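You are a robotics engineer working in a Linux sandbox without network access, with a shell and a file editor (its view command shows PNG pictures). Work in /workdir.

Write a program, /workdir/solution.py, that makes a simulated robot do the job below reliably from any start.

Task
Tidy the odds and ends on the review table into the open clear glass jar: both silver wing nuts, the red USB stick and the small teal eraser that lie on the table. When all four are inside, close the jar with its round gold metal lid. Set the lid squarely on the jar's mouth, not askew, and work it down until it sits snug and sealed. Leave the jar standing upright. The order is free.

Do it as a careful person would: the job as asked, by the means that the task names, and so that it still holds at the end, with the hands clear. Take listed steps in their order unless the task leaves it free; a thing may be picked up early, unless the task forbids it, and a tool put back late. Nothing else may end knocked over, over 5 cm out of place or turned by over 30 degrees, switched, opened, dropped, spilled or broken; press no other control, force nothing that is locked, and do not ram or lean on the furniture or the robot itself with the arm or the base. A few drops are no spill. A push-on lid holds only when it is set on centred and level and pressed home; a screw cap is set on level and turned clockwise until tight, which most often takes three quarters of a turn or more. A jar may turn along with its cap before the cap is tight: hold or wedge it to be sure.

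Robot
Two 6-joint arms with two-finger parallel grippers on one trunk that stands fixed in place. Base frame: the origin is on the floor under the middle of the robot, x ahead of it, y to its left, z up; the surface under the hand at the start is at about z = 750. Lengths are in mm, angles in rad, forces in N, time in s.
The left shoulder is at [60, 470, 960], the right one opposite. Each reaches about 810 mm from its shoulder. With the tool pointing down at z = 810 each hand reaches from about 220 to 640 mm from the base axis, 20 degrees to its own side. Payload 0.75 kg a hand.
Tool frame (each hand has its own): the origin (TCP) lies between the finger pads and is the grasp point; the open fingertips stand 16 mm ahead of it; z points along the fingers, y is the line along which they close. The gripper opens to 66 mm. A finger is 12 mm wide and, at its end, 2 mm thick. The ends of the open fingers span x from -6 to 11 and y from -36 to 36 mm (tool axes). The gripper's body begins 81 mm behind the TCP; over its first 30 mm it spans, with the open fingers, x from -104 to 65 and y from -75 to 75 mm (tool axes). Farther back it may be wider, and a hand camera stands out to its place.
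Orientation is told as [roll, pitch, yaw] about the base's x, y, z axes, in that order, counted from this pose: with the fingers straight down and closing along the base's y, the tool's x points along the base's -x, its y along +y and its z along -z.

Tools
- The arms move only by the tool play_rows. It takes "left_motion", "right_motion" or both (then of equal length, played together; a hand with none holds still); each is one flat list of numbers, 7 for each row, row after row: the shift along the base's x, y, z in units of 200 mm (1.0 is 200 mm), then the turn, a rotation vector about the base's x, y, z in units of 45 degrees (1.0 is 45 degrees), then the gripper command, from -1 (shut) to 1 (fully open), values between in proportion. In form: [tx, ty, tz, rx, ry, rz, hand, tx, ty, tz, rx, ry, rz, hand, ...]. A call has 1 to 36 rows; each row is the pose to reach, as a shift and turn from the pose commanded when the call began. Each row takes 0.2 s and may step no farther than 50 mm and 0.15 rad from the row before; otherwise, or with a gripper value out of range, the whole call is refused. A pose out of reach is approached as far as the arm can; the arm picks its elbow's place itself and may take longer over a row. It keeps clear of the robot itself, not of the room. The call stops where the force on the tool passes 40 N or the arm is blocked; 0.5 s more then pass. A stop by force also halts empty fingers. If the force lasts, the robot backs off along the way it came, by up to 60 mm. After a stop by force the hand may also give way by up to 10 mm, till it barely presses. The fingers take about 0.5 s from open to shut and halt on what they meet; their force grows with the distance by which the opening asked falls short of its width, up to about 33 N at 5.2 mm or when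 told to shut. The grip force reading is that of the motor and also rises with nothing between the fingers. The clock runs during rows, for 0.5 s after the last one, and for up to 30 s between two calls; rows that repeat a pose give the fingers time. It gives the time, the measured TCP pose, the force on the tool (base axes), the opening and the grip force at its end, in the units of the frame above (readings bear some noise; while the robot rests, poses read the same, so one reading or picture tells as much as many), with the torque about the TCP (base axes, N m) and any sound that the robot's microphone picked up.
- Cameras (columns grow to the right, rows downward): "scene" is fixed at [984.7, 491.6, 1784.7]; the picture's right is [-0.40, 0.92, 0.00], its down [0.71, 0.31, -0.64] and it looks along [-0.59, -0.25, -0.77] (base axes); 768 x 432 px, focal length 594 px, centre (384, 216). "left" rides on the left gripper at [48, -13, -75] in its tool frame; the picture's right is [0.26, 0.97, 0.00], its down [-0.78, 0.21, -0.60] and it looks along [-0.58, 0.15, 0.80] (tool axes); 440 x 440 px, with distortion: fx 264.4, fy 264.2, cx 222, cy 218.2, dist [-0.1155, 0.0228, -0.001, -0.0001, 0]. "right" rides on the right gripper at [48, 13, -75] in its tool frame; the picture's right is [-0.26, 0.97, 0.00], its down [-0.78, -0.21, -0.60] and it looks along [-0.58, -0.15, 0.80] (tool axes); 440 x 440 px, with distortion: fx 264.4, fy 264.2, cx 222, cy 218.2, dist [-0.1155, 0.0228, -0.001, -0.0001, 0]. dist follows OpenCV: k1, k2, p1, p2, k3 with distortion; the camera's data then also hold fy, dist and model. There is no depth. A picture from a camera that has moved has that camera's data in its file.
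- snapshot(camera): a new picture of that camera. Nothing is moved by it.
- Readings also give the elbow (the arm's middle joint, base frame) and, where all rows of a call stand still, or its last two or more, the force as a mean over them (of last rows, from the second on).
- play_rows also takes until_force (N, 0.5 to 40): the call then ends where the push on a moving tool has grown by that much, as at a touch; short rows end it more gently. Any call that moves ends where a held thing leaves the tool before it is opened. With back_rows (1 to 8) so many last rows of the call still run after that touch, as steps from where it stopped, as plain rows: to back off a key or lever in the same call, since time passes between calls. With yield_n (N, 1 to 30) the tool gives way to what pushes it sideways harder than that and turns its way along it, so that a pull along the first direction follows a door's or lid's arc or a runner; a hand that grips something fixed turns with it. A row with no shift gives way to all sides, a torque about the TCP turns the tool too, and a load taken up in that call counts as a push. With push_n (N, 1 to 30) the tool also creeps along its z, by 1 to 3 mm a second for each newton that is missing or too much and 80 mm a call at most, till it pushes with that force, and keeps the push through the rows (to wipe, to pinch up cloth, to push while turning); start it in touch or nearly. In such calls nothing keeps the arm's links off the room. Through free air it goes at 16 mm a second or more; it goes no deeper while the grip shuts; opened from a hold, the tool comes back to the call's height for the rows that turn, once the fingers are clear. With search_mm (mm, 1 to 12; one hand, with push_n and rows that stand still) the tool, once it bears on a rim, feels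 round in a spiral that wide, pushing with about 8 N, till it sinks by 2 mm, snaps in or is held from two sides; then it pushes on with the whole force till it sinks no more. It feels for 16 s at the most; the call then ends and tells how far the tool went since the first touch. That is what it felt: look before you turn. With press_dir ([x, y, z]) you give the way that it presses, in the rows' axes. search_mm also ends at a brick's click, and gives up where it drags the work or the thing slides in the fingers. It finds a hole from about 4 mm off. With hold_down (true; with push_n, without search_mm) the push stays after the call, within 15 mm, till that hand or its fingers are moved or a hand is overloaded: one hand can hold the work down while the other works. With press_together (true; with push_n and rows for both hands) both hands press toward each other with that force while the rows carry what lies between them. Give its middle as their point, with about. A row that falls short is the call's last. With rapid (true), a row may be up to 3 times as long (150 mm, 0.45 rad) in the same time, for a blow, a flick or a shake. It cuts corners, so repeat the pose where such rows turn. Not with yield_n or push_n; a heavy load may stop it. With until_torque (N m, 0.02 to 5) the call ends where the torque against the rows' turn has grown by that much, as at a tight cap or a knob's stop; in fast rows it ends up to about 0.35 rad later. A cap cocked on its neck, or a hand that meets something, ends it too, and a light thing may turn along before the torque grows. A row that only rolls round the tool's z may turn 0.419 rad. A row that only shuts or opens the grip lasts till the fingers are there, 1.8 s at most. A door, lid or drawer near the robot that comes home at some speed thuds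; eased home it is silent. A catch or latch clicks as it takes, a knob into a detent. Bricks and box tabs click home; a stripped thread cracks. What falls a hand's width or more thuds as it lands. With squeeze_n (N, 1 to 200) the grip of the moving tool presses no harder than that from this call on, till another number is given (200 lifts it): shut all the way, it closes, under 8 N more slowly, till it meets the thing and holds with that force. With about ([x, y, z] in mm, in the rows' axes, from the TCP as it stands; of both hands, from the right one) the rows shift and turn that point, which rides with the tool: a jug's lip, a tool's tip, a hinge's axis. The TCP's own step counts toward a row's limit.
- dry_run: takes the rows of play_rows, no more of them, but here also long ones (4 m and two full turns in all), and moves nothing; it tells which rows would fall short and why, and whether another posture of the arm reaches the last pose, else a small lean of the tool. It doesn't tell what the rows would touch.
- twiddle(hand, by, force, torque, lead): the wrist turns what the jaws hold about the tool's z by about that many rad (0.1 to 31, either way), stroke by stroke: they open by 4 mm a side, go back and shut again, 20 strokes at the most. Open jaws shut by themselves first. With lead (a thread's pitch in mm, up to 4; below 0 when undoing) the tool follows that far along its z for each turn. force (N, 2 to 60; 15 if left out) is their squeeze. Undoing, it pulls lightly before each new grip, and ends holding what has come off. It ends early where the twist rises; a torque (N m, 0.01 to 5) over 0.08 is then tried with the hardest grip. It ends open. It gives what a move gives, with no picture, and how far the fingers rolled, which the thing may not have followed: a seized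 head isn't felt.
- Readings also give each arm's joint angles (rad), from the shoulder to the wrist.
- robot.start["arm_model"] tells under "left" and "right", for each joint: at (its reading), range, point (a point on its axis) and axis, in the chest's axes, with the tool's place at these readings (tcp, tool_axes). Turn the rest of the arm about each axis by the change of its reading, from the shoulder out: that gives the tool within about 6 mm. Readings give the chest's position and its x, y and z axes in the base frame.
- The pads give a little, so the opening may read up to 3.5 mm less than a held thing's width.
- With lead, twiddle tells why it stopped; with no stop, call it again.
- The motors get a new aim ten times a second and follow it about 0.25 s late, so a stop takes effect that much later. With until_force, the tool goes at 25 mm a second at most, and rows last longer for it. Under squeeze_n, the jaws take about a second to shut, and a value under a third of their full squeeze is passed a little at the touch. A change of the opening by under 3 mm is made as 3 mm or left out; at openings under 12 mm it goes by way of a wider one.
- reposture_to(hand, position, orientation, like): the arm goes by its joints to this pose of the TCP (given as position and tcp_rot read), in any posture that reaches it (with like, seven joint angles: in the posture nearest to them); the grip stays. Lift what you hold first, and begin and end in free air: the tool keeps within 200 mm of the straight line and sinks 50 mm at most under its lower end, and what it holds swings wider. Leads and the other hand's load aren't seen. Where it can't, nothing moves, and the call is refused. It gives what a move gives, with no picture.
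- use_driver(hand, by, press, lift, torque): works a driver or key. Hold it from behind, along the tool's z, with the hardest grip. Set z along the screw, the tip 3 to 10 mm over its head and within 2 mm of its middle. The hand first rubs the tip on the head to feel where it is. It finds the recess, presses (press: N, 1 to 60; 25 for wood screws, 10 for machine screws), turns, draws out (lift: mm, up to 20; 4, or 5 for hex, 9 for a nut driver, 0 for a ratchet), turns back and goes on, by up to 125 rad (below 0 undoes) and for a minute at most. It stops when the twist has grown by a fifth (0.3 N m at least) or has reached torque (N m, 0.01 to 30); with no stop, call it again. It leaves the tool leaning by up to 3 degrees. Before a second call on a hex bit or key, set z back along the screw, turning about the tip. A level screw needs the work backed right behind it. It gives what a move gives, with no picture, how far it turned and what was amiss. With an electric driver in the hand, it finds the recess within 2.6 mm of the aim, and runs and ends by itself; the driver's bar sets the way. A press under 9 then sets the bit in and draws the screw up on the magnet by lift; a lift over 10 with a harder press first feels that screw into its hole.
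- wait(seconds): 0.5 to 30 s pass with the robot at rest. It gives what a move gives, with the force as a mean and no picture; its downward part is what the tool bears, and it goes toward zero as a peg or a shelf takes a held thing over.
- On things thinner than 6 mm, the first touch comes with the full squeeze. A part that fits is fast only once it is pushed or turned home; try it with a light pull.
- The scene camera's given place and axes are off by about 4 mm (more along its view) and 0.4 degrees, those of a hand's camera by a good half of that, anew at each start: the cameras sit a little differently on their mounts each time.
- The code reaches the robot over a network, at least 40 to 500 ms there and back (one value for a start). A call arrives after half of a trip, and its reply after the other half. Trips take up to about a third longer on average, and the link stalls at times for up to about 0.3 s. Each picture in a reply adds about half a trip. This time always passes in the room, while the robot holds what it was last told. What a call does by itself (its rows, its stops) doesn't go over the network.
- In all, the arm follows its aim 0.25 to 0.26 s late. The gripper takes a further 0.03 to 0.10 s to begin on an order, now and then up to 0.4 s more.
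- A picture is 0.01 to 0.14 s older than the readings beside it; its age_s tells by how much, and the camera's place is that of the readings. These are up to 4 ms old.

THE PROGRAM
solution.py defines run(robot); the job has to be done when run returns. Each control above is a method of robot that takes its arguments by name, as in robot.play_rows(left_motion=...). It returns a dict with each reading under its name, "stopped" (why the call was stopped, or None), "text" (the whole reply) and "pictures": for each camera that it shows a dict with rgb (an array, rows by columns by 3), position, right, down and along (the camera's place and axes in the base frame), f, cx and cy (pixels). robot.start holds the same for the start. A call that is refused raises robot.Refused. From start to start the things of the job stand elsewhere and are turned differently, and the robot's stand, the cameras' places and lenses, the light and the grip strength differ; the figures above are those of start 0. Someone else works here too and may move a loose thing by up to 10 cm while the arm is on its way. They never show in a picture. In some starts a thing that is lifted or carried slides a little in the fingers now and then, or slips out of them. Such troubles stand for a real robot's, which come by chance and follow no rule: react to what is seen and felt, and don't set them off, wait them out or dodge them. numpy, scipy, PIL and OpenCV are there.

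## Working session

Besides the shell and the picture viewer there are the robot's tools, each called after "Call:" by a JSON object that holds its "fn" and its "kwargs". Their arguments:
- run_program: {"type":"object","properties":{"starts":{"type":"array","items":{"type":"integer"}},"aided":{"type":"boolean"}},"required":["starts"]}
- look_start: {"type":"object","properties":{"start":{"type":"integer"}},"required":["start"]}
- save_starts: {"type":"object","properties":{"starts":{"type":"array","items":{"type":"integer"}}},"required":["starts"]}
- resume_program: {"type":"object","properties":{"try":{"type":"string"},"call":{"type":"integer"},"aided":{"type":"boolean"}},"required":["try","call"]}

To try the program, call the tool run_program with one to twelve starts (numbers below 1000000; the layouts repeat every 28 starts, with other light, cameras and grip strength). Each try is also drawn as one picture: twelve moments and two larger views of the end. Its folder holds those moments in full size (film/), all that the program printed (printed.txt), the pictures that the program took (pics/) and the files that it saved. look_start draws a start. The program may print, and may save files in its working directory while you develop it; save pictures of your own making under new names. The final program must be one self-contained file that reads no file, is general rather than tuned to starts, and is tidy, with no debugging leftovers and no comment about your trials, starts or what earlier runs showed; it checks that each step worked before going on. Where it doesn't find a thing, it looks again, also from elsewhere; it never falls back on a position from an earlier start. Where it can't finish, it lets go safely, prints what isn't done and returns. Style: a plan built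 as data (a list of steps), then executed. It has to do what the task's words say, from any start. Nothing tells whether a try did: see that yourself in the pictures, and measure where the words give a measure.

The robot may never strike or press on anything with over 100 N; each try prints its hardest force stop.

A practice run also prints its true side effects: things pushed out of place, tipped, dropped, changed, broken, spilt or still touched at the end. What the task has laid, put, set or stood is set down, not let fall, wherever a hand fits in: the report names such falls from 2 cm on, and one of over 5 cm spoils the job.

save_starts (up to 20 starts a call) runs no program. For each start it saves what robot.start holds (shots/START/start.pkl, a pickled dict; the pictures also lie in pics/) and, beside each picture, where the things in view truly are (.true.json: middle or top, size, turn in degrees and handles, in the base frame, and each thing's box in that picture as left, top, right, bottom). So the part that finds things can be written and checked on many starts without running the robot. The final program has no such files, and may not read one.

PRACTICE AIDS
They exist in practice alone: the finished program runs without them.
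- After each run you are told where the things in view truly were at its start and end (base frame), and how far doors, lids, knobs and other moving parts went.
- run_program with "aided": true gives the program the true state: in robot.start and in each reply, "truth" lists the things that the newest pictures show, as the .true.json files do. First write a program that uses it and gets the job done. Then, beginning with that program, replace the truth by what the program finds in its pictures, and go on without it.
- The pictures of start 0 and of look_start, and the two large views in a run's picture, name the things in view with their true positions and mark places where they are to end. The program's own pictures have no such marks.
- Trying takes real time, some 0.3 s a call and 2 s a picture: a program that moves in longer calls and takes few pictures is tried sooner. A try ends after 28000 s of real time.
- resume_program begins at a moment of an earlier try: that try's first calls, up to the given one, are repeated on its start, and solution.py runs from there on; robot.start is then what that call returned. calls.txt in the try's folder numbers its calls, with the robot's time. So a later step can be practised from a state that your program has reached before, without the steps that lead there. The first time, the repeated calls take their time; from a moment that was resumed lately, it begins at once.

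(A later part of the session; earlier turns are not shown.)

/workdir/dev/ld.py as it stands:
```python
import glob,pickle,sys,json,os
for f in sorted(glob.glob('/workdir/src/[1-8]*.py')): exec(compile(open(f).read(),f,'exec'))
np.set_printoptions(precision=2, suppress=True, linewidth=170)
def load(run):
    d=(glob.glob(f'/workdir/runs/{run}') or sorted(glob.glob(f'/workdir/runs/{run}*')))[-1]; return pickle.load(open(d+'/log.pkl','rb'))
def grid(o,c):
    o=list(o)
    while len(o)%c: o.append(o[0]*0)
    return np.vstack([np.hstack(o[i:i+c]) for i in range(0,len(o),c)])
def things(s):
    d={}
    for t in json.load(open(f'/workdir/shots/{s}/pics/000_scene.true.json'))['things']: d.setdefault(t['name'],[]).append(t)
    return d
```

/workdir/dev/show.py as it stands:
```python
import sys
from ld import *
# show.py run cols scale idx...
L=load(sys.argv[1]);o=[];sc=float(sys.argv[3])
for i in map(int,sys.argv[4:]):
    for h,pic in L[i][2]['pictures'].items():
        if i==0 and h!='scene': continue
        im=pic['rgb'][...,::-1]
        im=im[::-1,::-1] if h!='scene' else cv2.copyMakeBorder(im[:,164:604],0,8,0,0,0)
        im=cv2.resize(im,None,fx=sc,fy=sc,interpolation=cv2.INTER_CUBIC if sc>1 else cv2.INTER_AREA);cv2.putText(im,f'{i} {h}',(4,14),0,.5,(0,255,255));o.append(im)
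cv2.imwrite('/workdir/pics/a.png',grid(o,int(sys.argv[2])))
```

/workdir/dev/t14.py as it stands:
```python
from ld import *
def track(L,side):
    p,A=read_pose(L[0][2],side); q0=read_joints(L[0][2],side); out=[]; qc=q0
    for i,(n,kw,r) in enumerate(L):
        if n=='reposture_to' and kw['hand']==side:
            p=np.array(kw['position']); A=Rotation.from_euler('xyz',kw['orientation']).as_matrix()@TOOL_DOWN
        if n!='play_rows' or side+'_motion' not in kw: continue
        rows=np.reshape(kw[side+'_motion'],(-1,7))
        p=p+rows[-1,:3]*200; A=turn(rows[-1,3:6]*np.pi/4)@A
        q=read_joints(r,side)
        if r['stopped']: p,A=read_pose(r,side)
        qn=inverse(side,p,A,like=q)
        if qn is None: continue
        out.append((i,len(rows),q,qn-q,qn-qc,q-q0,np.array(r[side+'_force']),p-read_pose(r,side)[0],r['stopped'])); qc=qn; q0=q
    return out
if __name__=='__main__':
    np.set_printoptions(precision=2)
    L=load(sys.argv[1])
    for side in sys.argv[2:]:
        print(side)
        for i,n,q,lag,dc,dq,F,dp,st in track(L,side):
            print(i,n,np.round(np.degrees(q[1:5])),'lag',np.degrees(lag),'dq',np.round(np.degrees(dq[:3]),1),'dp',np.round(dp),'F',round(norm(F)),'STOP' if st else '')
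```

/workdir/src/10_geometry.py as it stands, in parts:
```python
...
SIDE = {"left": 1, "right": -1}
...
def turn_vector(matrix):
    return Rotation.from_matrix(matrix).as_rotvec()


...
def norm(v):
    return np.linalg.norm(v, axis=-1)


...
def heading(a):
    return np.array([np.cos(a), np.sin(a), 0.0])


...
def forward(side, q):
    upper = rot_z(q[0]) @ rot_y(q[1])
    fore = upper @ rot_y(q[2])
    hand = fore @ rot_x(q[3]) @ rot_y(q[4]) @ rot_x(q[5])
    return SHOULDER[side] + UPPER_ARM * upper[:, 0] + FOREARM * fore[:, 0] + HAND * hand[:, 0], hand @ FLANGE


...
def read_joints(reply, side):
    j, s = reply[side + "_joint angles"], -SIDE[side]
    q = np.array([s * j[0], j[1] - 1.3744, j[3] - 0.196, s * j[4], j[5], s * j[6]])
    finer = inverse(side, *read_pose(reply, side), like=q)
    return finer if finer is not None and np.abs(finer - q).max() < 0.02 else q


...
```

Call:
{"fn": "run_program", "kwargs": {"starts": [2,7,16], "aided": true}}

```text
start 2: the program ran to its end; ended at 240 s after 166 calls; force stops 0; side effects: none; picture: runs/009_start2/film.png
truly, at the start (base frame, mm): wing nut middle [414.0, 236.0, 760.0], turned -126.0 degrees; glass storage jar middle [480.0, -56.0, 797.0], turned -11.0 degrees; wing nut middle [500.0, 182.0, 760.0], turned 119.0 degrees; usb stick middle [578.0, 243.0, 754.0], turned 123.0 degrees; eraser middle [501.0, -385.0, 756.0], turned -81.0 degrees; lid middle [520.0, -170.0, 825.0], turned -90.0 degrees; dial middle [520.0, -170.0, 798.0], turned to 0.0 degrees (shut 0.0, open 355.0); kitchen timer middle [520.0, -170.0, 767.0], turned -90.0 degrees
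truly, at the end (base frame, mm): wing nut middle [414.0, 236.0, 760.0], turned -126.0 degrees; glass storage jar middle [480.0, -56.0, 797.0], turned -11.0 degrees; wing nut middle [500.0, 182.0, 760.0], turned 119.0 degrees; usb stick middle [578.0, 243.0, 754.0], turned 123.0 degrees; eraser middle [501.0, -385.0, 756.0], turned -81.0 degrees; lid middle [520.0, -170.0, 825.0], turned -90.0 degrees; dial middle [520.0, -170.0, 798.0], turned to 0.0 degrees (shut 0.0, open 355.0); kitchen timer middle [520.0, -170.0, 767.0], turned -90.0 degrees
truly, parts that move: dial turns from 0 (shut) to 355 (open) degrees: 0 at the start, 0 to 0 on the way, 0 at the end; ink pad lid turns from 0 (shut) to 150 (open) degrees: -0 at the start, -0 to -0 on the way, -0 at the end; calliper slider slides from 0 (shut) to 145 (open) mm: 12 at the start, 12 to 12 on the way, 12 at the end; torch button slides from 0 (shut) to 2 (open) mm: -0 at the start, -0 to -0 on the way, -0 at the end; tare button slides from 0 (shut) to 2 (open) mm: -0 at the start, -0 to -0 on the way, -0 at the end; scale power button slides from 0 (shut) to 2 (open) mm: -0 at the start, -0 to -0 on the way, -0 at the end; small carton lid turns from 0 (shut) to 150 (open) degrees: -0 at the start, -0 to -0 on the way, -0 at the end

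start 7: the program ran to its end; ended at 276 s after 166 calls; force stops 0; side effects: none; picture: runs/009_start7/film.png
truly, at the start (base frame, mm): wing nut middle [373.0, 207.0, 760.0], turned -8.0 degrees; glass storage jar middle [398.0, 7.0, 797.0], turned -93.0 degrees; wing nut middle [500.0, 187.0, 760.0], turned -80.0 degrees; usb stick middle [310.0, 327.0, 754.0], turned 138.0 degrees; eraser middle [483.0, -377.0, 756.0], turned -83.0 degrees; lid middle [470.0, -170.0, 825.0], turned -90.0 degrees; dial middle [470.0, -170.0, 798.0], turned to 0.0 degrees (shut 0.0, open 355.0); kitchen timer middle [470.0, -170.0, 767.0], turned -90.0 degrees; calliper slider middle [633.0, 106.0, 757.0], slid to 12.0 (shut 0.0, open 145.0); tare button middle [644.0, 204.0, 768.0], slid to -0.0 (shut 0.0, open 2.0); digital calliper middle [624.0, 49.0, 754.0], turned -90.0 degrees; scale power button middle [644.0, 296.0, 768.0], slid to -0.0 (shut 0.0, open 2.0)
truly, at the end (base frame, mm): wing nut middle [373.0, 207.0, 760.0], turned -8.0 degrees; glass storage jar middle [398.0, 7.0, 797.0], turned -93.0 degrees; wing nut middle [500.0, 187.0, 760.0], turned -80.0 degrees; usb stick middle [310.0, 327.0, 754.0], turned 138.0 degrees; eraser middle [483.0, -377.0, 756.0], turned -83.0 degrees; lid middle [470.0, -170.0, 825.0], turned -90.0 degrees; dial middle [470.0, -170.0, 798.0], turned to 0.0 degrees (shut 0.0, open 355.0); rubber stamp middle [630.0, -430.0, 785.0], turned -90.0 degrees; kitchen timer middle [470.0, -170.0, 767.0], turned -90.0 degrees
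truly, parts that move: dial turns from 0 (shut) to 355 (open) degrees: 0 at the start, 0 to 0 on the way, 0 at the end; calliper slider slides from 0 (shut) to 145 (open) mm: 12 at the start, 12 to 12 on the way, 12 at the end; tare button slides from 0 (shut) to 2 (open) mm: -0 at the start, -0 to -0 on the way, -0 at the end; scale power button slides from 0 (shut) to 2 (open) mm: -0 at the start, -0 to -0 on the way, -0 at the end; ink pad lid turns from 0 (shut) to 150 (open) degrees: -0 at the start, -0 to -0 on the way, -0 at the end; torch button slides from 0 (shut) to 2 (open) mm: -0 at the start, -0 to -0 on the way, -0 at the end; small carton lid turns from 0 (shut) to 150 (open) degrees: -0 at the start, -0 to -0 on the way, -0 at the end

start 16: the program ran to its end; ended at 240 s after 166 calls; force stops 1, the hardest at 40 N; side effects: none; picture: runs/009_start16/film.png
truly, at the start (base frame, mm): wing nut middle [378.0, 105.0, 760.0], turned -179.0 degrees; glass storage jar middle [351.0, 26.0, 797.0], turned 53.0 degrees; wing nut middle [457.0, 89.0, 760.0], turned 175.0 degrees; usb stick middle [516.0, 267.0, 754.0], turned -177.0 degrees; eraser middle [399.0, -130.0, 756.0], turned 89.0 degrees; lid middle [470.0, -120.0, 825.0], turned -90.0 degrees; dial middle [470.0, -120.0, 798.0], turned to 0.0 degrees (shut 0.0, open 355.0); kitchen timer middle [470.0, -120.0, 767.0], turned -90.0 degrees; tare button middle [644.0, 254.0, 768.0], slid to -0.0 (shut 0.0, open 2.0); calliper slider middle [633.0, 156.0, 757.0], slid to 12.0 (shut 0.0, open 145.0); scale power button middle [644.0, 346.0, 768.0], slid to -0.0 (shut 0.0, open 2.0); digital calliper middle [624.0, 99.0, 754.0], turned -90.0 degrees
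truly, at the end (base frame, mm): wing nut middle [378.0, 105.0, 760.0], turned -179.0 degrees; glass storage jar middle [351.0, 26.0, 797.0], turned 53.0 degrees; wing nut middle [457.0, 89.0, 760.0], turned 175.0 degrees; usb stick middle [516.0, 267.0, 754.0], turned -177.0 degrees; eraser middle [399.0, -130.0, 756.0], turned 89.0 degrees; scale power button middle [644.0, 346.0, 768.0], slid to -0.0 (shut 0.0, open 2.0); tare button middle [644.0, 254.0, 768.0], slid to -0.0 (shut 0.0, open 2.0); calliper slider middle [633.0, 156.0, 757.0], slid to 12.0 (shut 0.0, open 145.0); digital scale middle [700.0, 300.0, 760.0], turned -90.0 degrees; digital calliper middle [624.0, 99.0, 754.0], turned -90.0 degrees; rubber stamp middle [630.0, -380.0, 785.0], turned -90.0 degrees; lid middle [470.0, -120.0, 825.0], turned -90.0 degrees; dial middle [470.0, -120.0, 798.0], turned to 0.0 degrees (shut 0.0, open 355.0)
truly, parts that move: dial turns from 0 (shut) to 355 (open) degrees: 0 at the start, 0 to 0 on the way, 0 at the end; tare button slides from 0 (shut) to 2 (open) mm: -0 at the start, -0 to -0 on the way, -0 at the end; calliper slider slides from 0 (shut) to 145 (open) mm: 12 at the start, 12 to 12 on the way, 12 at the end; scale power button slides from 0 (shut) to 2 (open) mm: -0 at the start, -0 to -0 on the way, -0 at the end; ink pad lid turns from 0 (shut) to 150 (open) degrees: -0 at the start, -0 to -0 on the way, -0 at the end; small carton lid turns from 0 (shut) to 150 (open) degrees: -0 at the start, -0 to -0 on the way, -0 at the end
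```

```bash
cd /workdir/dev; cat > t15.py <<'E'
from ld import *
def data(run):
    L=load(run); D=[]; prev={}
    for n,kw,r in L:
        for k,(side,qc) in kw.get('_keep',[]):
            q=read_joints(r,side); D.append(dict(n=n,side=side,q=q,lag=qc-q,dq=q-prev.get(side,q),F=np.array(r[side+'_force']),stop=r['stopped'])); prev[side]=q
    return D
if __name__=='__main__':
    D=data('009_start16')
    for d in D[:56]: print(d['n'][:4],np.round(np.degrees(d['q'][1:5])),'lag',np.degrees(d['lag']),'dq',np.round(np.degrees(d['dq']),2),round(norm(d['F'])),'STOP' if d['stop'] else '')
E
python3 t15.py
```

```text
repo [-103.  115.    0.   79.] lag [-0.43 -1.26  0.08 -0.01 -0.2  -0.54] dq [0. 0. 0. 0. 0. 0.] 12 
play [-76. 108.  -0.  59.] lag [-0.02  0.13 -0.88  0.26 -0.18 -0.39] dq [  5.32  26.78  -6.6   -0.28 -20.64  -0.15] 11 
play [-77. 105.  -3.  56.] lag [-0.32 -1.75 -0.79  0.18 -0.38 -0.35] dq [-2.7  -1.11 -3.09 -2.91 -2.8  -3.04] 7 
play [-78. 105.  -3.  55.] lag [ 0.   -1.78 -0.7  -0.28 -0.38  0.13] dq [-0.92 -0.57 -0.68 -0.14 -0.6  -1.08] 7 
play [-78. 104.  -4.  55.] lag [-0.2  -1.96 -0.67 -0.15 -0.3  -0.24] dq [-0.1  -0.13 -0.34 -0.44 -0.38  0.07] 8 
play [-75. 108.   0.  59.] lag [ 0.2  -0.17  0.36  0.24 -0.11  0.15] dq [4.1  2.71 3.47 4.11 4.31 4.11] 4 
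wait [-75. 108.   0.  59.] lag [ 0.17 -0.18  0.31  0.24 -0.1   0.13] dq [ 0.02  0.02  0.05  0.   -0.01  0.02] 4 
play [-75. 108.   1.  60.] lag [ 0.14  0.12  0.32  0.29 -0.08 -0.03] dq [0.63 0.3  0.59 0.55 0.58 0.76] 2 
play [-74. 109.   1.  60.] lag [0.28 0.04 0.11 0.21 0.08 0.3 ] dq [ 0.16  0.38  0.5   0.38  0.14 -0.03] 6 
play [-76. 106.  -2.  57.] lag [-0.04 -2.11 -0.44 -0.27 -0.46 -0.01] dq [-3.18 -1.35 -2.95 -3.02 -2.96 -3.19] 7 
play [-61.  87.   0.  64.] lag [ 0.14 -0.07 -0.92 -0.09  0.4   0.13] dq [ 19.01  14.93 -18.87   1.82   7.51  70.62] 13 
play [-62.  89.  -3.  62.] lag [-0.26 -2.32  0.01 -0.17 -0.1  -0.16] dq [-2.59 -0.75  2.08 -2.92 -2.5  -2.71] 17 
play [-62.  90.  -3.  62.] lag [-0.18 -2.39  0.13 -0.12 -0.34 -0.5 ] dq [-0.68 -0.53  0.48 -0.65 -0.36 -0.26] 15 
play [-62.  90.  -4.  61.] lag [-0.03 -2.64  0.3  -0.32 -0.47 -0.01] dq [-0.45 -0.05  0.13 -0.1  -0.17 -0.79] 13 
play [-60.  86.   1.  65.] lag [ 0.49  0.   -0.95  0.02  0.37  0.58] dq [ 3.98  1.86 -3.25  4.17  3.67  3.91] 12 
wait [-60.  86.   1.  65.] lag [ 0.47 -0.03 -0.91  0.02  0.35  0.56] dq [ 0.02  0.03 -0.04  0.    0.02  0.02] 12 
play [-59.  85.   1.  66.] lag [ 0.28 -0.31 -0.44  0.26 -0.07  0.12] dq [ 0.79  0.89 -1.07  0.36  1.02  1.04] 14 
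play [-59.  85.   1.  66.] lag [ 0.17 -0.05 -0.66  0.54  0.2  -0.09] dq [ 0.41  0.04 -0.08  0.02  0.03  0.52] 11 
play [-61.  88.  -2.  63.] lag [ 0.1  -2.38  0.19 -0.44 -0.26  0.35] dq [-3.43 -1.17  2.65 -2.52 -3.04 -3.95] 18 
play [-46.  63.  -0.  74.] lag [ 0.24 -0.26 -0.76  0.03  0.13 -0.12] dq [ 13.33  14.52 -25.11   1.53  11.04 -94.93] 15 
play [-47.  65.  -3.  71.] lag [-0.08 -2.57 -0.12 -0.18 -0.26 -0.15] dq [-2.68 -0.69  2.36 -2.79 -2.61 -2.97] 21 
play [-47.  66.  -3.  71.] lag [-0.06 -2.48 -0.17 -0.26 -0.13  0.15] dq [-0.62 -0.69  0.65 -0.52 -0.73 -0.89] 22 
play [-48.  66.  -4.  71.] lag [-0.18 -2.5  -0.15 -0.17 -0.26 -0.21] dq [-0.18 -0.28  0.28 -0.39 -0.17  0.06] 16 
play [-46.  63.   1.  74.] lag [ 0.05  0.01 -1.15 -0.    0.52  0.33] dq [ 4.26  1.99 -3.5   4.33  3.72  3.96] 19 
wait [-46.  62.   1.  74.] lag [ 0.05 -0.08 -1.   -0.    0.46  0.32] dq [ 0.01  0.08 -0.15  0.    0.06  0.01] 18 
play [-45.  62.   1.  75.] lag [ 0.06 -0.26 -0.71  0.22  0.01 -0.04] dq [ 0.58  0.79 -0.89  0.38  1.05  0.96] 19 
play [-44.  61.   1.  76.] lag [ 0.08 -0.36 -0.54  0.03 -0.13  0.09] dq [ 0.28  0.39 -0.47  0.48  0.44  0.17] 19 
play [-46.  64.  -2.  73.] lag [-0.23 -2.81  0.36 -0.01 -0.63 -0.36] dq [-3.19 -1.05  2.6  -3.46 -3.   -3.05] 21 
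play [-37.  47.   0.  81.] lag [ 0.15 -0.49 -0.56 -0.11 -0.04  0.28] dq [  7.35   8.74 -17.18   2.1    8.45  30.01] 23 
play [-38.  49.  -3.  78.] lag [-0.1  -2.66 -0.41 -0.13  0.11 -0.  ] dq [-2.75 -0.83  2.84 -2.98 -3.15 -2.72] 25 
play [-38.  50.  -3.  78.] lag [-0.17 -2.84 -0.09 -0.16 -0.34 -0.25] dq [-0.53 -0.42  0.28 -0.57 -0.15 -0.35] 16 
play [-38.  50.  -4.  77.] lag [-0.26 -2.87 -0.11  0.03  0.03 -0.43] dq [-0.21 -0.27  0.32 -0.49 -0.67 -0.12] 26 
play [-36.  47.   1.  81.] lag [ 0.16 -0.28 -1.31  0.06  0.71  0.13] dq [ 4.08  1.91 -3.3   4.46  3.82  3.94] 23 
wait [-36.  47.   1.  81.] lag [ 0.15 -0.31 -1.24  0.06  0.66  0.11] dq [ 0.02  0.03 -0.07  0.    0.04  0.02] 22 
play [-36.  46.   1.  82.] lag [ 0.1  -0.21 -1.12  0.23  0.49  0.23] dq [ 0.65  0.51 -0.72  0.43  0.78  0.48] 23 
play [-35.  45.   1.  82.] lag [ 0.13 -0.37 -0.81  0.12  0.3   0.37] dq [ 0.26  0.46 -0.61  0.42  0.49  0.16] 11 
play [-36.  48.  -2.  80.] lag [-0.18 -3.01  0.17 -0.15 -0.3  -0.11] dq [-3.19 -0.86  2.52 -3.24 -2.9  -3.02] 28 
play [-29.  33.  -0.  88.] lag [-0.23 -0.54 -0.38  0.1  -0.13  0.17] dq [ -3.68   6.92 -15.14   1.75   8.13  18.91] 28 
play [-30.  31.  -3.  85.] lag [-0.16 -2.63 -1.25 -0.28  0.05 -0.08] dq [-3.07 -0.91 -2.13 -2.62 -3.18 -2.75] 7 
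play [-31.  30.  -3.  84.] lag [-0.2  -2.34 -1.81 -0.36  0.4  -0.18] dq [-0.56 -0.89 -0.05 -0.52 -0.95 -0.5 ] 9 
play [-31.  30.  -4.  84.] lag [-0.17 -2.52 -1.62 -0.15  0.09 -0.19] dq [-0.33 -0.12 -0.48 -0.51  0.01 -0.29] 11 
play [-30.  34.   0.  87.] lag [ 0.12  0.3  -1.36  0.21  0.7   0.14] dq [4.21 1.68 4.24 4.14 3.89 4.16] 5 
wait [-30.  34.   0.  88.] lag [ 0.12  0.26 -1.39  0.18  0.66  0.15] dq [-0.    0.04  0.02  0.03  0.05 -0.01] 5 
play [-29.  34.   1.  88.] lag [ 0.19 -0.05 -0.63  0.14  0.29  0.38] dq [ 0.53  0.91 -0.16  0.64  0.97  0.37] 8 
play [-28.  35.   1.  89.] lag [ 0.08 -0.24 -0.78  0.21  0.03  0.31] dq [0.41 0.48 0.45 0.23 0.56 0.37] 26 
play [-29.  32.  -2.  85.] lag [-0.13 -2.55 -1.38 -0.37  0.21 -0.02] dq [-3.29 -1.19 -2.9  -2.92 -3.69 -3.17] 7 
play [-32.  45.  -0.  55.] lag [ 0.09 -3.07 -0.03  0.19 -0.13 -0.5 ] dq [ 13.24  -2.6   13.82   1.44 -30.7  -14.7 ] 29 
play [-35.  43.  -3.  52.] lag [-0.3  -2.82 -0.93  0.07 -0.28 -0.51] dq [-2.61 -3.26 -2.1  -2.88 -2.85 -2.99] 8 
play [-36.  43.  -4.  51.] lag [-0.2  -2.76 -0.71  0.06 -0.45 -0.49] dq [-0.7  -0.66 -0.81 -0.59 -0.43 -0.62] 13 
play [-36.  42.  -4.  51.] lag [-0.17 -2.82 -0.52 -0.14 -0.61 -0.34] dq [-0.33 -0.24 -0.49 -0.1  -0.14 -0.45] 16 
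play [-35.  47.   0.  54.] lag [ 0.1   0.11 -1.16  0.37  0.66 -0.04] dq [4.23 1.58 5.13 4.   3.23 4.2 ] 6 
wait [-34.  47.   0.  55.] lag [ 0.09  0.06 -1.19  0.3   0.51 -0.01] dq [ 0.01  0.04  0.04  0.07  0.15 -0.03] 6 
play [-34.  48.   1.  55.] lag [ 0.14  0.16 -1.32  0.28  0.8   0.26] dq [0.55 0.5  0.72 0.62 0.31 0.33] 5 
play [-33.  48.   1.  56.] lag [ 0.1  -0.19 -1.    0.33  0.09  0.34] dq [ 0.35  0.65 -0.02  0.25  1.02  0.22] 21 
play [-34.  45.  -2.  53.] lag [-0.19 -2.83 -1.09  0.13 -0.38 -0.29] dq [-3.21 -0.86 -3.41 -3.3  -3.03 -2.87] 8 
play [-32.  48.  -0.  30.] lag [-0.23 -0.03 -0.74  0.27 -0.11 -0.19] dq [ -3.69   2.31   3.61   1.87 -23.35   1.91] 6 
```

```bash
cd /workdir/dev; cat > t16.py <<'E'
from ld import *
L=load('009_start16'); prev=None
for n,kw,r in L[1:30]:
    for k,(side,qc) in kw.get('_keep',[]):
        j, s = r[side + "_joint angles"], -SIDE[side]
        q = np.array([s * j[0], j[1] - 1.3744, j[3] - 0.196, s * j[4], j[5], s * j[6]]); f=read_joints(r,side)
        print(n[:4],'raw lag',np.degrees(qc-q),'fine-raw',np.degrees(f-q),r[side+'_position'],forward(side,q)[0]-r[side+'_position'])
E
python3 t16.py
```

```text
repo raw lag [-0.4  -1.35  0.17  0.   -0.25 -0.4 ] fine-raw [ 0.03 -0.09  0.09  0.01 -0.04  0.14] [280.5, -468.3, 995.6] [ 0.32 -0.15  0.11]
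play raw lag [ 0.06  0.13 -0.86  0.17 -0.17 -0.29] fine-raw [ 0.08 -0.01  0.02 -0.09  0.    0.1 ] [382.5, -438.3, 896.9] [ 0.13 -0.17  0.04]
play raw lag [-0.36 -1.79 -0.76  0.21 -0.48 -0.42] fine-raw [-0.04 -0.03  0.02  0.03 -0.11 -0.07] [413.8, -460.3, 918.6] [-0.24  0.14 -0.1 ]
play raw lag [ 0.01 -1.76 -0.68 -0.28 -0.45  0.18] fine-raw [ 0.01  0.03  0.03  0.01 -0.08  0.06] [420.4, -466.1, 925.9] [-0.08 -0.08  0.29]
play raw lag [-0.18 -2.   -0.57 -0.18 -0.35 -0.12] fine-raw [ 0.02 -0.04  0.09 -0.03 -0.05  0.12] [423.8, -467.8, 928.7] [ 0.33 -0.07  0.2 ]
play raw lag [ 0.14 -0.19  0.43  0.2  -0.15  0.2 ] fine-raw [-0.05 -0.03  0.07 -0.05 -0.04  0.05] [383.2, -434.2, 894.6] [0.25 0.48 0.18]
wait raw lag [ 0.14 -0.19  0.32  0.2  -0.15  0.2 ] fine-raw [-0.03 -0.01  0.   -0.04 -0.05  0.07] [382.9, -434.1, 894.3] [-0.17  0.3  -0.02]
play raw lag [ 0.11  0.01  0.4   0.28 -0.18  0.11] fine-raw [-0.03 -0.11  0.08 -0.01 -0.1   0.14] [376.2, -429.6, 890.2] [ 0.04  0.19 -0.24]
play raw lag [ 0.24  0.02  0.24  0.18 -0.05  0.41] fine-raw [-0.04 -0.02  0.13 -0.03 -0.13  0.11] [371.8, -428.1, 886.1] [0.32 0.38 0.45]
play raw lag [-0.05 -2.16 -0.39 -0.22 -0.57  0.01] fine-raw [-0.02 -0.05  0.05  0.04 -0.11  0.02] [404.5, -452.4, 906.7] [-0.14 -0.04 -0.09]
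play raw lag [ 0.11 -0.02 -0.95 -0.11  0.29  0.17] fine-raw [-0.03  0.05 -0.03 -0.03 -0.11  0.04] [443.5, -308.7, 895.2] [-0.57  0.09  0.2 ]
play raw lag [-0.31 -2.28 -0.01 -0.19 -0.08 -0.02] fine-raw [-0.05  0.04 -0.01 -0.02  0.03  0.14] [451.2, -335.5, 891.1] [-0.09  0.41  0.24]
play raw lag [-0.16 -2.47  0.25 -0.22 -0.39 -0.33] fine-raw [ 0.02 -0.09  0.12 -0.1  -0.05  0.17] [452.6, -342.3, 892.8] [ 0.33  0.31 -0.08]
play raw lag [-0.   -2.72  0.38 -0.4  -0.57  0.17] fine-raw [ 0.03 -0.08  0.08 -0.09 -0.1   0.18] [453.6, -345.7, 892.6] [-0.05  0.07 -0.25]
play raw lag [ 0.43  0.01 -0.91  0.03  0.32  0.54] fine-raw [-0.07  0.    0.04  0.01 -0.05 -0.04] [442.6, -305.4, 894.0] [-0.13  0.43  0.21]
wait raw lag [ 0.43  0.01 -0.8   0.03  0.32  0.54] fine-raw [-0.05  0.03  0.11  0.01 -0.03 -0.02] [442.7, -305.2, 894.0] [0.38 0.49 0.74]
play raw lag [ 0.34 -0.42 -0.43  0.28 -0.12  0.17] fine-raw [ 0.06 -0.11  0.01  0.02 -0.05  0.04] [441.4, -298.2, 892.6] [-0.01 -0.57 -0.77]
play raw lag [ 0.24 -0.12 -0.61  0.53  0.18  0.07] fine-raw [ 0.07 -0.08  0.05 -0.01 -0.01  0.16] [440.4, -295.3, 892.7] [ 0.32 -0.37 -0.35]
play raw lag [ 0.12 -2.42  0.25 -0.51 -0.28  0.46] fine-raw [ 0.02 -0.04  0.06 -0.07 -0.02  0.11] [449.8, -327.0, 888.8] [ 0.18  0.17 -0.02]
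play raw lag [ 0.29 -0.28 -0.72  0.11  0.04 -0.06] fine-raw [ 0.05 -0.02  0.04  0.08 -0.09  0.06] [470.9, -191.5, 893.9] [ 0.3  -0.66  0.06]
play raw lag [-0.14 -2.6  -0.07 -0.08 -0.38 -0.14] fine-raw [-0.05 -0.02  0.06  0.1  -0.13  0.01] [486.6, -219.9, 888.3] [-0.19  0.    0.1 ]
play raw lag [-0.05 -2.57 -0.1  -0.22 -0.18  0.12] fine-raw [ 0.02 -0.08  0.08  0.04 -0.06 -0.02] [490.2, -225.9, 891.1] [ 0.24 -0.2  -0.31]
play raw lag [-0.23 -2.58 -0.08 -0.12 -0.37 -0.18] fine-raw [-0.05 -0.08  0.07  0.06 -0.11  0.04] [491.2, -228.6, 892.2] [-0.21  0.15 -0.29]
play raw lag [ 0.08  0.03 -1.09  0.08  0.41  0.37] fine-raw [ 0.03  0.02  0.06  0.09 -0.12  0.04] [465.8, -184.2, 892.1] [ 0.27 -0.48  0.53]
wait raw lag [-0.03 -0.14 -0.92  0.08  0.35  0.26] fine-raw [-0.08 -0.06  0.09  0.09 -0.11 -0.06] [466.1, -183.9, 892.1] [-0.23  0.29 -0.1 ]
play raw lag [ 0.05 -0.29 -0.71  0.28 -0.08 -0.06] fine-raw [-0.01 -0.02 -0.    0.07 -0.09 -0.02] [462.3, -178.8, 889.8] [-0.2  -0.34 -0.2 ]
play raw lag [ 0.07 -0.39 -0.61  0.01 -0.18  0.12] fine-raw [-0.01 -0.03 -0.07 -0.02 -0.05  0.03] [460.2, -175.3, 888.8] [-0.6  -0.19 -0.62]
play raw lag [-0.22 -2.86  0.42  0.01 -0.65 -0.22] fine-raw [ 0.01 -0.05  0.06  0.01 -0.02  0.13] [481.1, -208.5, 884.9] [ 0.22  0.03 -0.11]
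play raw lag [ 0.11 -0.51 -0.49 -0.11 -0.14  0.29] fine-raw [-0.03 -0.02  0.07 -0.   -0.1   0.01] [471.3, -124.9, 892.5] [-0.26  0.23  0.23]
```

```bash
cd /workdir/dev; cat > t17.py <<'E'
from t15 import *
def feats(side,q):
    p,A=forward(side,q); h=heading(q[0])
    return np.array([np.cos(q[1]),np.cos(q[1]+q[2]),A[:,2]@h,1])
D=[]
for run in ('009_start2','009_start7','009_start16'):
    for d in data(run):
        if d['n']=='play_rows' and not d['stop']: d['run']=run; d['f']=feats(d['side'],d['q']); D.append(d)
for j in range(6):
    for sg in (1,-1):
        S=[d for d in D if sg*np.degrees(d['dq'][j])>0.45]
        X=np.array([d['f'] for d in S]); y=np.degrees([d['lag'][j] for d in S])
        c=np.linalg.lstsq(X,y,rcond=None)[0]; r=y-X@c
        print(j,sg,c,'mean %.2f sd %.2f'%(y.mean(),r.std()),' per arm',np.array([np.mean([x for x,d in zip(r,S) if d['run']==run and d['side']==s]) for run in ('009_start2','009_start7','009_start16') for s in SIDE]))
for run in ('009_start2','009_start7','009_start16'):
  for lo,hi in ((25,35),(35,45),(45,55),(55,70),(70,120)):
    F=[norm(d['F']) for d in D if d['run']==run and lo<np.degrees(d['q'][2])<hi]
    print(run,lo,hi,len(F),np.round(np.max(F)) if F else '')
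for d in data('009_start16'):
    if d['stop']: print(np.degrees(d['q']),d['F'],d['stop'])
E
python3 t17.py
```

```text
0 1 [-2.    3.74  1.2  -2.  ] mean 0.31 sd 1.44  per arm [-0.19 -0.11 -0.2  -0.09  0.85 -0.13]
0 -1 [ 0.21 -0.45 -0.26  0.16] mean -0.19 sd 0.60  per arm [ 0.02  0.05  0.03  0.05 -0.17 -0.01]
1 1 [  3.77 -12.12  -4.71   8.81] mean -0.66 sd 2.76  per arm [ 0.28  0.18  0.37  0.35 -1.57  0.38]
1 -1 [ 0.93 -9.34 -4.12  6.05] mean -3.09 sd 3.34  per arm [ 0.62  0.59  0.59  0.69 -3.91  0.56]
2 1 [-22.15  49.74  19.02 -32.96] mean 2.12 sd 8.43  per arm [-1.41 -1.31 -1.74 -1.47  8.22 -1.77]
2 -1 [ -1.37  10.87   7.27 -10.59] mean 0.50 sd 7.13  per arm [-1.4  -0.87 -1.17 -1.45  5.94 -1.13]
3 1 [ 1.06 -5.99 -2.69  5.15] mean -0.22 sd 1.63  per arm [ 0.21  0.38  0.33  0.32 -1.56  0.27]
3 -1 [-2.42  1.99  0.39 -0.37] mean -0.08 sd 2.50  per arm [-0.03 -0.01 -0.02 -0.05  0.04  0.07]
4 1 [  3.24 -30.67 -14.23  27.39] mean -1.27 sd 7.44  per arm [ 1.21  0.53  1.59  1.61 -5.13  1.12]
4 -1 [  5.83 -21.59 -10.74  17.3 ] mean -1.96 sd 7.97  per arm [ 1.49  1.29  1.61  1.37 -7.85  1.54]
5 1 [-18.37  50.22  18.46 -35.2 ] mean 2.17 sd 8.83  per arm [-1.8  -1.34 -1.89 -1.35  8.41 -1.69]
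5 -1 [ -5.88  25.34  12.78 -21.17] mean 2.13 sd 10.40  per arm [-2.2  -1.86 -2.34 -1.95 10.54 -2.24]
009_start2 25 35 16 34.0
009_start2 35 45 14 31.0
009_start2 45 55 34 29.0
009_start2 55 70 16 24.0
009_start2 70 120 57 20.0
009_start7 25 35 16 32.0
009_start7 35 45 14 27.0
009_start7 45 55 34 30.0
009_start7 55 70 16 25.0
009_start7 70 120 58 20.0
009_start16 25 35 15 40.0
009_start16 35 45 14 29.0
009_start16 45 55 34 32.0
009_start16 55 70 31 27.0
009_start16 70 120 47 23.0
[-37.4  -29.36  28.33  -3.06  85.18  14.18] [-4.2  2.7 -1. ] stopped in row 1 (left hand): the force on the tool passed its limit at 40 N (the readings are from after the stop); the commanded pose is now the measured one
```

```bash
cd /workdir/dev; sed -i "s/if d\['n'\]=='play_rows' and not d\['stop'\]:/if d['n']=='play_rows' and not d['stop'] and not (run=='009_start16' and d['side']=='left'):/" t17.py; python3 t17.py 2>/dev/null | head -12; cat > t18.py <<'E'
from t15 import *
D=[d for d in data('009_start16') if d['side']=='left']
k=[i for i,d in enumerate(D) if d['stop']][0]
for d in D[k-3:k+14]: print(d['n'][:4],np.round(np.degrees(d['q'][0:5]),1),'lag',np.degrees(d['lag']),'dq',np.round(np.degrees(d['dq']),2),round(norm(d['F'])),'STOP' if d['stop'] else '')
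E
python3 t18.py
```

```text
0 1 [ 0.35 -0.62 -0.16  0.51] mean 0.15 sd 0.16  per arm [-0.01  0.03 -0.03  0.01   nan -0.01]
0 -1 [ 0.11  0.01 -0.01 -0.24] mean -0.16 sd 0.13  per arm [-0.01  0.02  0.    0.02   nan -0.04]
1 1 [-0.19 -0.74 -0.24  0.58] mean -0.27 sd 0.24  per arm [-0.02 -0.1   0.01  0.05   nan  0.05]
1 -1 [-1.57 -0.56 -0.07 -0.93] mean -2.40 sd 0.20  per arm [ 0.05 -0.02 -0.07  0.06   nan -0.03]
2 1 [-1.03  0.6   0.2   0.07] mean -0.03 sd 0.43  per arm [ 0.06  0.14  0.03 -0.12   nan -0.15]
2 -1 [-0.1  -0.4  -0.14 -0.34] mean -0.80 sd 0.36  per arm [-0.09  0.21  0.04 -0.12   nan -0.03]
3 1 [ 0.06 -0.26 -0.1   0.33] mean 0.11 sd 0.23  per arm [-0.08  0.04  0.03  0.02   nan -0.01]
3 -1 [ 0.02  0.07  0.16 -0.23] mean -0.09 sd 0.25  per arm [-0.01  0.    0.01 -0.03   nan  0.02]
4 1 [ 0.04  0.04 -0.18  0.14] mean 0.16 sd 0.30  per arm [-0.01 -0.1   0.04  0.09   nan -0.02]
4 -1 [ 0.1   0.12 -0.15 -0.42] mean -0.31 sd 0.27  per arm [ 0.05 -0.1  -0.07  0.06   nan  0.07]
5 1 [-0.16  0.71  0.12 -0.41] mean 0.13 sd 0.26  per arm [ 0.08 -0.01 -0.13  0.02   nan  0.03]
5 -1 [ 0.15  0.23  0.01 -0.46] mean -0.16 sd 0.26  per arm [-0.02  0.05  0.03 -0.     nan -0.06]
play [-42.  -36.   47.4  -1.8  79.7] lag [-0.1  -3.29  0.58 -0.21 -0.44 -0.02] dq [-3.18 -1.06  2.98 -3.18 -3.33 -3.09] 31 
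play [-34.5 -29.2  32.5   0.   87.7] lag [ 0.14 -0.67 -0.2  -0.01 -0.15  0.2 ] dq [  7.49   6.77 -14.92   1.81   8.02  18.97] 34 
play [-37.4 -29.4  28.4  -3.1  85.1] lag [ 0.01 -3.48  0.89  0.06 -0.56 -0.01] dq [-2.87 -0.19 -4.08 -3.07 -2.59 -2.79] 40 
play [-37.4 -29.4  28.3  -3.1  85.2] lag [-0.58 -4.11  0.35 -0.54 -1.2  -0.6 ] dq [-0.01  0.02 -0.07  0.    0.04 -0.01] 5 STOP
play [-37.5 -29.5  28.4  -3.4  84.9] lag [-0.16 -0.17 -0.35  0.01 -0.04 -0.19] dq [-0.14 -0.13  0.05 -0.31 -0.26 -0.11] 11 
play [-33.2 -26.9  33.4   0.8  88.4] lag [ 0.05  1.79 -0.86  0.38  1.    0.03] dq [4.3  2.54 5.01 4.13 3.46 4.28] 6 
wait [-33.2 -27.   33.5   0.8  88.3] lag [ 0.04  1.81 -1.01  0.36  1.07  0.03] dq [ 0.01 -0.03  0.15  0.02 -0.07  0.  ] 4 
play [-32.7 -26.1  33.7   1.4  89.2] lag [ 0.12  1.59 -0.58  0.37  0.74  0.12] dq [0.51 0.83 0.17 0.59 0.93 0.51] 4 
play [-32.5 -25.8  33.8   2.   89.8] lag [ 0.18  1.59 -0.39  0.07  0.45  0.33] dq [0.24 0.3  0.11 0.6  0.59 0.1 ] 5 
play [-35.6 -25.9  30.   -1.5  87.2] lag [-0.21 -1.88 -0.07  0.08 -0.38 -0.22] dq [-3.11 -0.04 -3.82 -3.52 -2.68 -2.96] 8 
play [-46.  -33.3  45.2   0.5  54.9] lag [ 0.12 -1.73  0.27 -0.46 -0.34  0.49] dq [-10.37  -7.39  15.19   2.01 -32.28 -16.49] 32 
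play [-49.1 -36.1  43.   -1.9  51.6] lag [ 0.22 -1.85 -0.59 -1.12 -0.03  0.73] dq [-3.1  -2.87 -2.14 -2.35 -3.31 -3.25] 8 
play [-49.6 -36.7  42.5  -2.5  51. ] lag [ 0.2  -1.93 -0.65 -1.14 -0.08  0.75] dq [-0.58 -0.52 -0.55 -0.57 -0.55 -0.62] 7 
play [-49.9 -36.9  42.   -2.7  50.7] lag [ 0.16 -1.98 -0.44 -1.17 -0.02  0.84] dq [-0.26 -0.25 -0.51 -0.27 -0.36 -0.39] 8 
play [-45.6 -35.5  46.3   0.9  54.7] lag [ 0.31  1.06 -0.24 -0.27  0.4   0.53] dq [4.35 1.46 4.3  3.6  4.08 4.81] 8 
wait [-45.6 -35.4  46.5   0.9  54.7] lag [ 0.35  1.05 -0.4  -0.3   0.45  0.58] dq [-0.04  0.01  0.16  0.02 -0.06 -0.05] 8 
play [-44.9 -35.   46.8   1.7  55.2] lag [ 0.28  1.18 -0.16 -0.45  0.59  0.62] dq [0.67 0.46 0.36 0.76 0.47 0.56] 6 
```

```bash
cd /workdir/dev; cat > t19.py <<'E'
from t15 import *
A=[[d for d in data(run) if d['side']=='right'] for run in ('009_start2','009_start7','009_start16')]
for i in range(1,30):
    print(A[0][i]['n'][:4],*[np.degrees(a[i]['lag'][[0,3,5,4]]) for a in A])
L=load('009_start2'); print(L[3][2]['text'])
E
python3 t19.py
```

```text
play [-0.01 -0.01 -0.24 -0.8 ] [ 0.16 -0.14  0.   -0.01] [-0.02  0.26 -0.39 -0.18]
play [-0.27 -0.03 -0.4  -0.56] [-0.17 -0.18 -0.23 -0.32] [-0.32  0.18 -0.35 -0.38]
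play [-0.15  0.06 -0.09 -0.7 ] [-0.28 -0.26 -0.18 -0.23] [ 0.   -0.28  0.13 -0.38]
play [-0.07 -0.01 -0.06 -0.58] [-0.06 -0.52 -0.08 -0.08] [-0.2  -0.15 -0.24 -0.3 ]
play [-0.14  0.24 -0.06  0.05] [ 0.26  0.11  0.17 -0.06] [ 0.2   0.24  0.15 -0.11]
wait [-0.09  0.11  0.05 -0.01] [0.28 0.11 0.19 0.01] [ 0.17  0.24  0.13 -0.1 ]
play [-0.01  0.16  0.01  0.23] [0.36 0.17 0.26 0.46] [ 0.14  0.29 -0.03 -0.08]
play [ 0.07  0.12  0.08 -0.06] [0.36 0.01 0.38 0.37] [0.28 0.21 0.3  0.08]
play [-0.06 -0.29  0.09 -0.42] [-0.13 -0.28  0.01 -0.4 ] [-0.04 -0.27 -0.01 -0.46]
play [ 0.19 -0.03  0.26  0.54] [ 0.13 -0.06  0.27  0.38] [ 0.14 -0.09  0.13  0.4 ]
play [-0.31  0.01 -0.4  -0.21] [-0.07 -0.11 -0.12 -0.09] [-0.26 -0.17 -0.16 -0.1 ]
play [-0.05 -0.28  0.12 -0.31] [-0.08 -0.06 -0.03 -0.15] [-0.18 -0.12 -0.5  -0.34]
play [-0.1  -0.1  -0.17 -0.21] [-0.01 -0.34 -0.08 -0.34] [-0.03 -0.32 -0.01 -0.47]
play [ 0.03  0.14 -0.05  0.74] [ 0.24 -0.01  0.16  0.34] [0.49 0.02 0.58 0.37]
wait [ 0.01  0.14 -0.07  0.7 ] [ 0.22 -0.01  0.15  0.29] [0.47 0.02 0.56 0.35]
play [0.14 0.11 0.35 0.77] [0.1  0.27 0.23 0.46] [ 0.28  0.26  0.12 -0.07]
play [0.13 0.14 0.05 0.58] [0.14 0.17 0.04 0.16] [ 0.17  0.54 -0.09  0.2 ]
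play [-0.01 -0.19 -0.05  0.02] [-0.11 -0.27 -0.16 -0.44] [ 0.1  -0.44  0.35 -0.26]
play [ 0.11  0.14 -0.28 -0.33] [ 0.1   0.08 -0.44  0.15] [ 0.24  0.03 -0.12  0.13]
play [-0.06 -0.18 -0.05 -0.63] [-0.1  -0.15  0.01 -0.43] [-0.08 -0.18 -0.15 -0.26]
play [-0.16 -0.3  -0.32 -0.45] [ 0.03 -0.4  -0.1  -0.37] [-0.06 -0.26  0.15 -0.13]
play [-0.24 -0.04 -0.2  -0.11] [-0.03 -0.41  0.1   0.13] [-0.18 -0.17 -0.21 -0.26]
play [0.1  0.21 0.38 0.21] [ 0.16  0.09  0.28 -0.3 ] [ 0.05 -0.    0.33  0.52]
wait [0.09 0.21 0.36 0.17] [ 0.15  0.09  0.28 -0.36] [ 0.05 -0.    0.32  0.46]
play [0.24 0.2  0.27 0.27] [ 0.27 -0.06  0.66  0.27] [ 0.06  0.22 -0.04  0.01]
play [0.12 0.04 0.26 0.1 ] [ 0.29 -0.07  0.34  0.2 ] [ 0.08  0.03  0.09 -0.13]
play [-0.24 -0.11 -0.11 -0.15] [-0.23 -0.06 -0.23 -0.48] [-0.23 -0.01 -0.36 -0.63]
play [ 0.23 -0.11  0.13  0.46] [-0.02  0.29  0.1   0.38] [ 0.15 -0.11  0.28 -0.04]
play [ 0.03 -0.35  0.03 -0.38] [-0.14 -0.13 -0.13 -0.26] [-0.1  -0.13 -0.    0.11]
time: 5.7
left_position: [334.4, 116.5, 1051.0]
left_tcp_rot: [0.012, 0.007, -0.002]
left_force: [5.1, -6.0, 4.9]
left_wrist_torque: [0.19, 0.2, -0.05]
left_width: 66.1
left_finger_force: 0.0
left_joint angles: [0.911, 0.321, 0.0, 1.166, 0.0, 1.669, 0.908]
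left_elbow: [153.0, 350.1, 1226.0]
right_position: [415.4, -460.0, 919.8]
right_tcp_rot: [-0.051, -0.105, 0.127]
right_force: [1.1, 1.0, -7.5]
right_wrist_torque: [0.04, 0.41, -0.11]
right_width: 66.1
right_finger_force: 0.1
right_joint angles: [0.052, 0.03, 0.0, 2.026, -0.052, 0.979, -0.045]
right_elbow: [127.9, -466.0, 1258.0]
right joints allow a turn about the tool's z of: [2.967, -2.967]
chest position: [-0.1, -0.0, 960.1]
chest axes: [[1.0, 0.0, 0.0], [0.0, 1.0, 0.0], [0.0, 0.0, 1.0]]
```

```bash
cd /workdir/dev; cat > t20.py <<'E'
from ld import *
def jac(side,q):
    p,A=forward(side,q); J=[]
    for e in np.eye(6):
        p1,A1=forward(side,q+1e-5*e); J.append(np.r_[(p1-p)/1000,turn_vector(A1@A.T)]/1e-5)
    return np.array(J)
for run in ('009_start2','009_start7','009_start16'):
  for sd in SIDE:
    if run=='009_start16' and sd=='left': continue
    X=[];Y=[];Q=[]
    for n,kw,r in load(run):
        for k,(side,qc) in kw.get('_keep',[]):
            if side!=sd: continue
            q=read_joints(r,side); X.append(np.degrees(qc-q)); Y.append(jac(side,q)@np.r_[r[side+'_force'],r[side+'_wrist_torque']]); Q.append([np.cos(q[1]),np.cos(q[1]+q[2]),forward(side,q)[1][:,2]@heading(q[0]),1])
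    X,Y,Q=map(np.array,(X,Y,Q)); out=[]
    for j in range(6):
        A=np.c_[Y[:,j],Q]; c=np.linalg.lstsq(A,X[:,j],rcond=None)[0]; out.append(f'{c[0]:.2f}({(X[:,j]-A@c).std():.2f}, T{Y[:,j].std():.2f})')
    print(run,sd,'deg/Nm',*out)
E
python3 t20.py
```

```text
009_start2 left deg/Nm -0.28(0.22, T0.43) -0.19(0.94, T2.80) -0.08(0.48, T4.08) -0.33(0.21, T0.19) 0.02(0.35, T2.64) -3.33(0.27, T0.07)
009_start2 right deg/Nm -0.34(0.14, T0.40) -0.22(0.93, T2.51) -0.07(0.49, T3.61) -0.48(0.24, T0.19) 0.03(0.36, T2.51) -1.69(0.20, T0.07)
009_start7 left deg/Nm -0.24(0.16, T0.51) -0.22(0.98, T2.68) -0.08(0.42, T3.89) -0.49(0.25, T0.23) 0.03(0.36, T2.61) -2.23(0.25, T0.06)
009_start7 right deg/Nm -0.27(0.13, T0.45) -0.19(0.93, T2.52) -0.09(0.36, T3.60) -0.54(0.21, T0.22) 0.05(0.32, T2.43) -2.08(0.20, T0.08)
009_start16 right deg/Nm -0.29(0.16, T0.41) -0.25(0.93, T2.51) -0.09(0.41, T3.30) -0.61(0.27, T0.20) 0.04(0.29, T2.34) -2.38(0.28, T0.08)
```

```bash
cd /workdir/dev; sed -i 's|p,A=forward(side,q); J=\[\]|p,A=forward(side,q); J=[]; p=p-W*A[:,2]|; s|J.append(np.r_\[(p1-p)/1000|J.append(np.r_[(p1-W*A1[:,2]-p)/1000|; s|^def jac|W=float(sys.argv[1])\ndef jac|' t20.py; python3 t20.py 200; python3 t20.py 130; python3 - <<'E'
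from ld import *
from t14 import track
L=load('007_start12')
for i,n,q,lag,dc,dq,F,dp,st in track(L,'right'):
    if i>=68: print(i,np.round(np.degrees(q),1),'lag',np.degrees(lag),'F',F,L[i][2]['right_wrist_torque'],dp)
E
```

```text
009_start2 left deg/Nm -0.35(0.22, T0.34) -0.39(0.25, T2.76) -0.22(0.44, T1.84) -0.66(0.21, T0.09) -0.48(0.32, T0.31) -3.33(0.27, T0.07)
009_start2 right deg/Nm -0.42(0.15, T0.31) -0.38(0.24, T2.82) -0.28(0.38, T1.47) -1.41(0.22, T0.09) -0.54(0.31, T0.40) -1.69(0.20, T0.07)
009_start7 left deg/Nm -0.29(0.16, T0.42) -0.39(0.21, T3.00) -0.22(0.37, T1.65) -1.24(0.25, T0.09) -0.61(0.27, T0.42) -2.23(0.25, T0.06)
009_start7 right deg/Nm -0.32(0.14, T0.35) -0.39(0.20, T2.75) -0.25(0.31, T1.52) -1.17(0.19, T0.12) -0.62(0.24, T0.40) -2.08(0.20, T0.08)
009_start16 right deg/Nm -0.34(0.17, T0.31) -0.38(0.26, T2.95) -0.24(0.38, T1.39) -1.24(0.26, T0.11) -0.51(0.25, T0.36) -2.38(0.28, T0.08)
009_start2 left deg/Nm -0.33(0.22, T0.37) -0.42(0.42, T2.44) -0.15(0.45, T2.50) -0.59(0.20, T0.12) 0.02(0.35, T0.86) -3.33(0.27, T0.07)
009_start2 right deg/Nm -0.39(0.14, T0.34) -0.43(0.39, T2.39) -0.17(0.43, T2.08) -1.03(0.23, T0.12) 0.01(0.37, T0.80) -1.69(0.20, T0.07)
009_start7 left deg/Nm -0.27(0.16, T0.45) -0.43(0.39, T2.56) -0.15(0.39, T2.29) -0.94(0.25, T0.13) 0.02(0.37, T0.83) -2.23(0.25, T0.06)
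009_start7 right deg/Nm -0.30(0.14, T0.38) -0.42(0.42, T2.37) -0.17(0.32, T2.12) -0.97(0.19, T0.14) 0.06(0.34, T0.78) -2.08(0.20, T0.08)
009_start16 right deg/Nm -0.33(0.17, T0.34) -0.42(0.42, T2.54) -0.17(0.38, T1.90) -1.08(0.26, T0.13) 0.06(0.30, T0.75) -2.38(0.28, T0.08)
68 [ 55.  -43.6  64.3  -2.9  43.4   0.3] lag [-0.16 -2.85 -0.49 -0.29 -0.25  0.2 ] F [-1.7 -2.2 -8.6] [0.34, -0.18, -0.01] [ 5.35  3.57 33.14]
69 [ 55.  -44.1  64.2  -3.3  43.1   0.7] lag [-0.17 -2.91 -0.46 -0.03 -0.41 -0.06] F [-0.4  0.9 -6.5] [-0.38, 0.19, 0.04] [ 4.86  3.88 33.94]
70 [ 55.  -44.1  65.4  -3.2  41.7   0.6] lag [-0.19 -0.76 -0.18  0.18 -0.14 -0.3 ] F [4.5 8.3 3.9] [-0.41, 0.19, -0.02] [2.56 0.91 9.2 ]
72 [ 54.9 -44.1  66.5  -3.3  40.4   0.7] lag [-0.22 -0.01 -0.04  0.53  0.06 -0.63] F [-2.1 -2.   6.1] [0.25, -0.21, 0.02] [ 0.9  -0.67  0.23]
74 [ 54.9 -44.   66.4  -3.1  40.2   0.5] lag [-0.27  0.73 -0.19  0.7  -0.42 -0.84] F [-6.7 -9.5 11.7] [-0.45, 0.38, -0.05] [ 1.58  0.29 -5.69]
76 [ 54.7 -43.7  66.2  -2.2  39.7  -0.7] lag [-0.1   1.47 -0.28 -0.02  0.04  0.14] F [-13.5 -16.6  13. ] [0.17, -0.14, 0.0] [  0.35  -1.34 -13.43]
78 [ 54.8 -43.2  65.1  -3.   40.4   0.3] lag [ 0.04  2.15 -0.06  0.06  0.15  0.09] F [-10.8 -15.   19.1] [0.05, 0.19, -0.05] [ -2.47  -2.61 -22.08]
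80 [ 54.8 -42.7  63.9  -2.9  40.9   0.2] lag [-0.2   2.75  0.16  0.33  0.25 -0.12] F [-14.4 -20.9  21.8] [0.14, -0.1, -0.07] [ -2.41  -5.79 -30.06]
82 [ 54.8 -43.9  61.5  -2.7  50.    0.1] lag [ 0.25 -2.62 -0.78 -0.28  0.11  0.39] F [-0.9 -2.4 -8.6] [0.35, -0.18, -0.02] [ 1.65  5.47 31.66]
```

```bash
cd /workdir/dev; python3 show.py 008_start2 4 1 33 37 40 43 46 52 56 60 64 70 76 58
```

```text
(no output)
```

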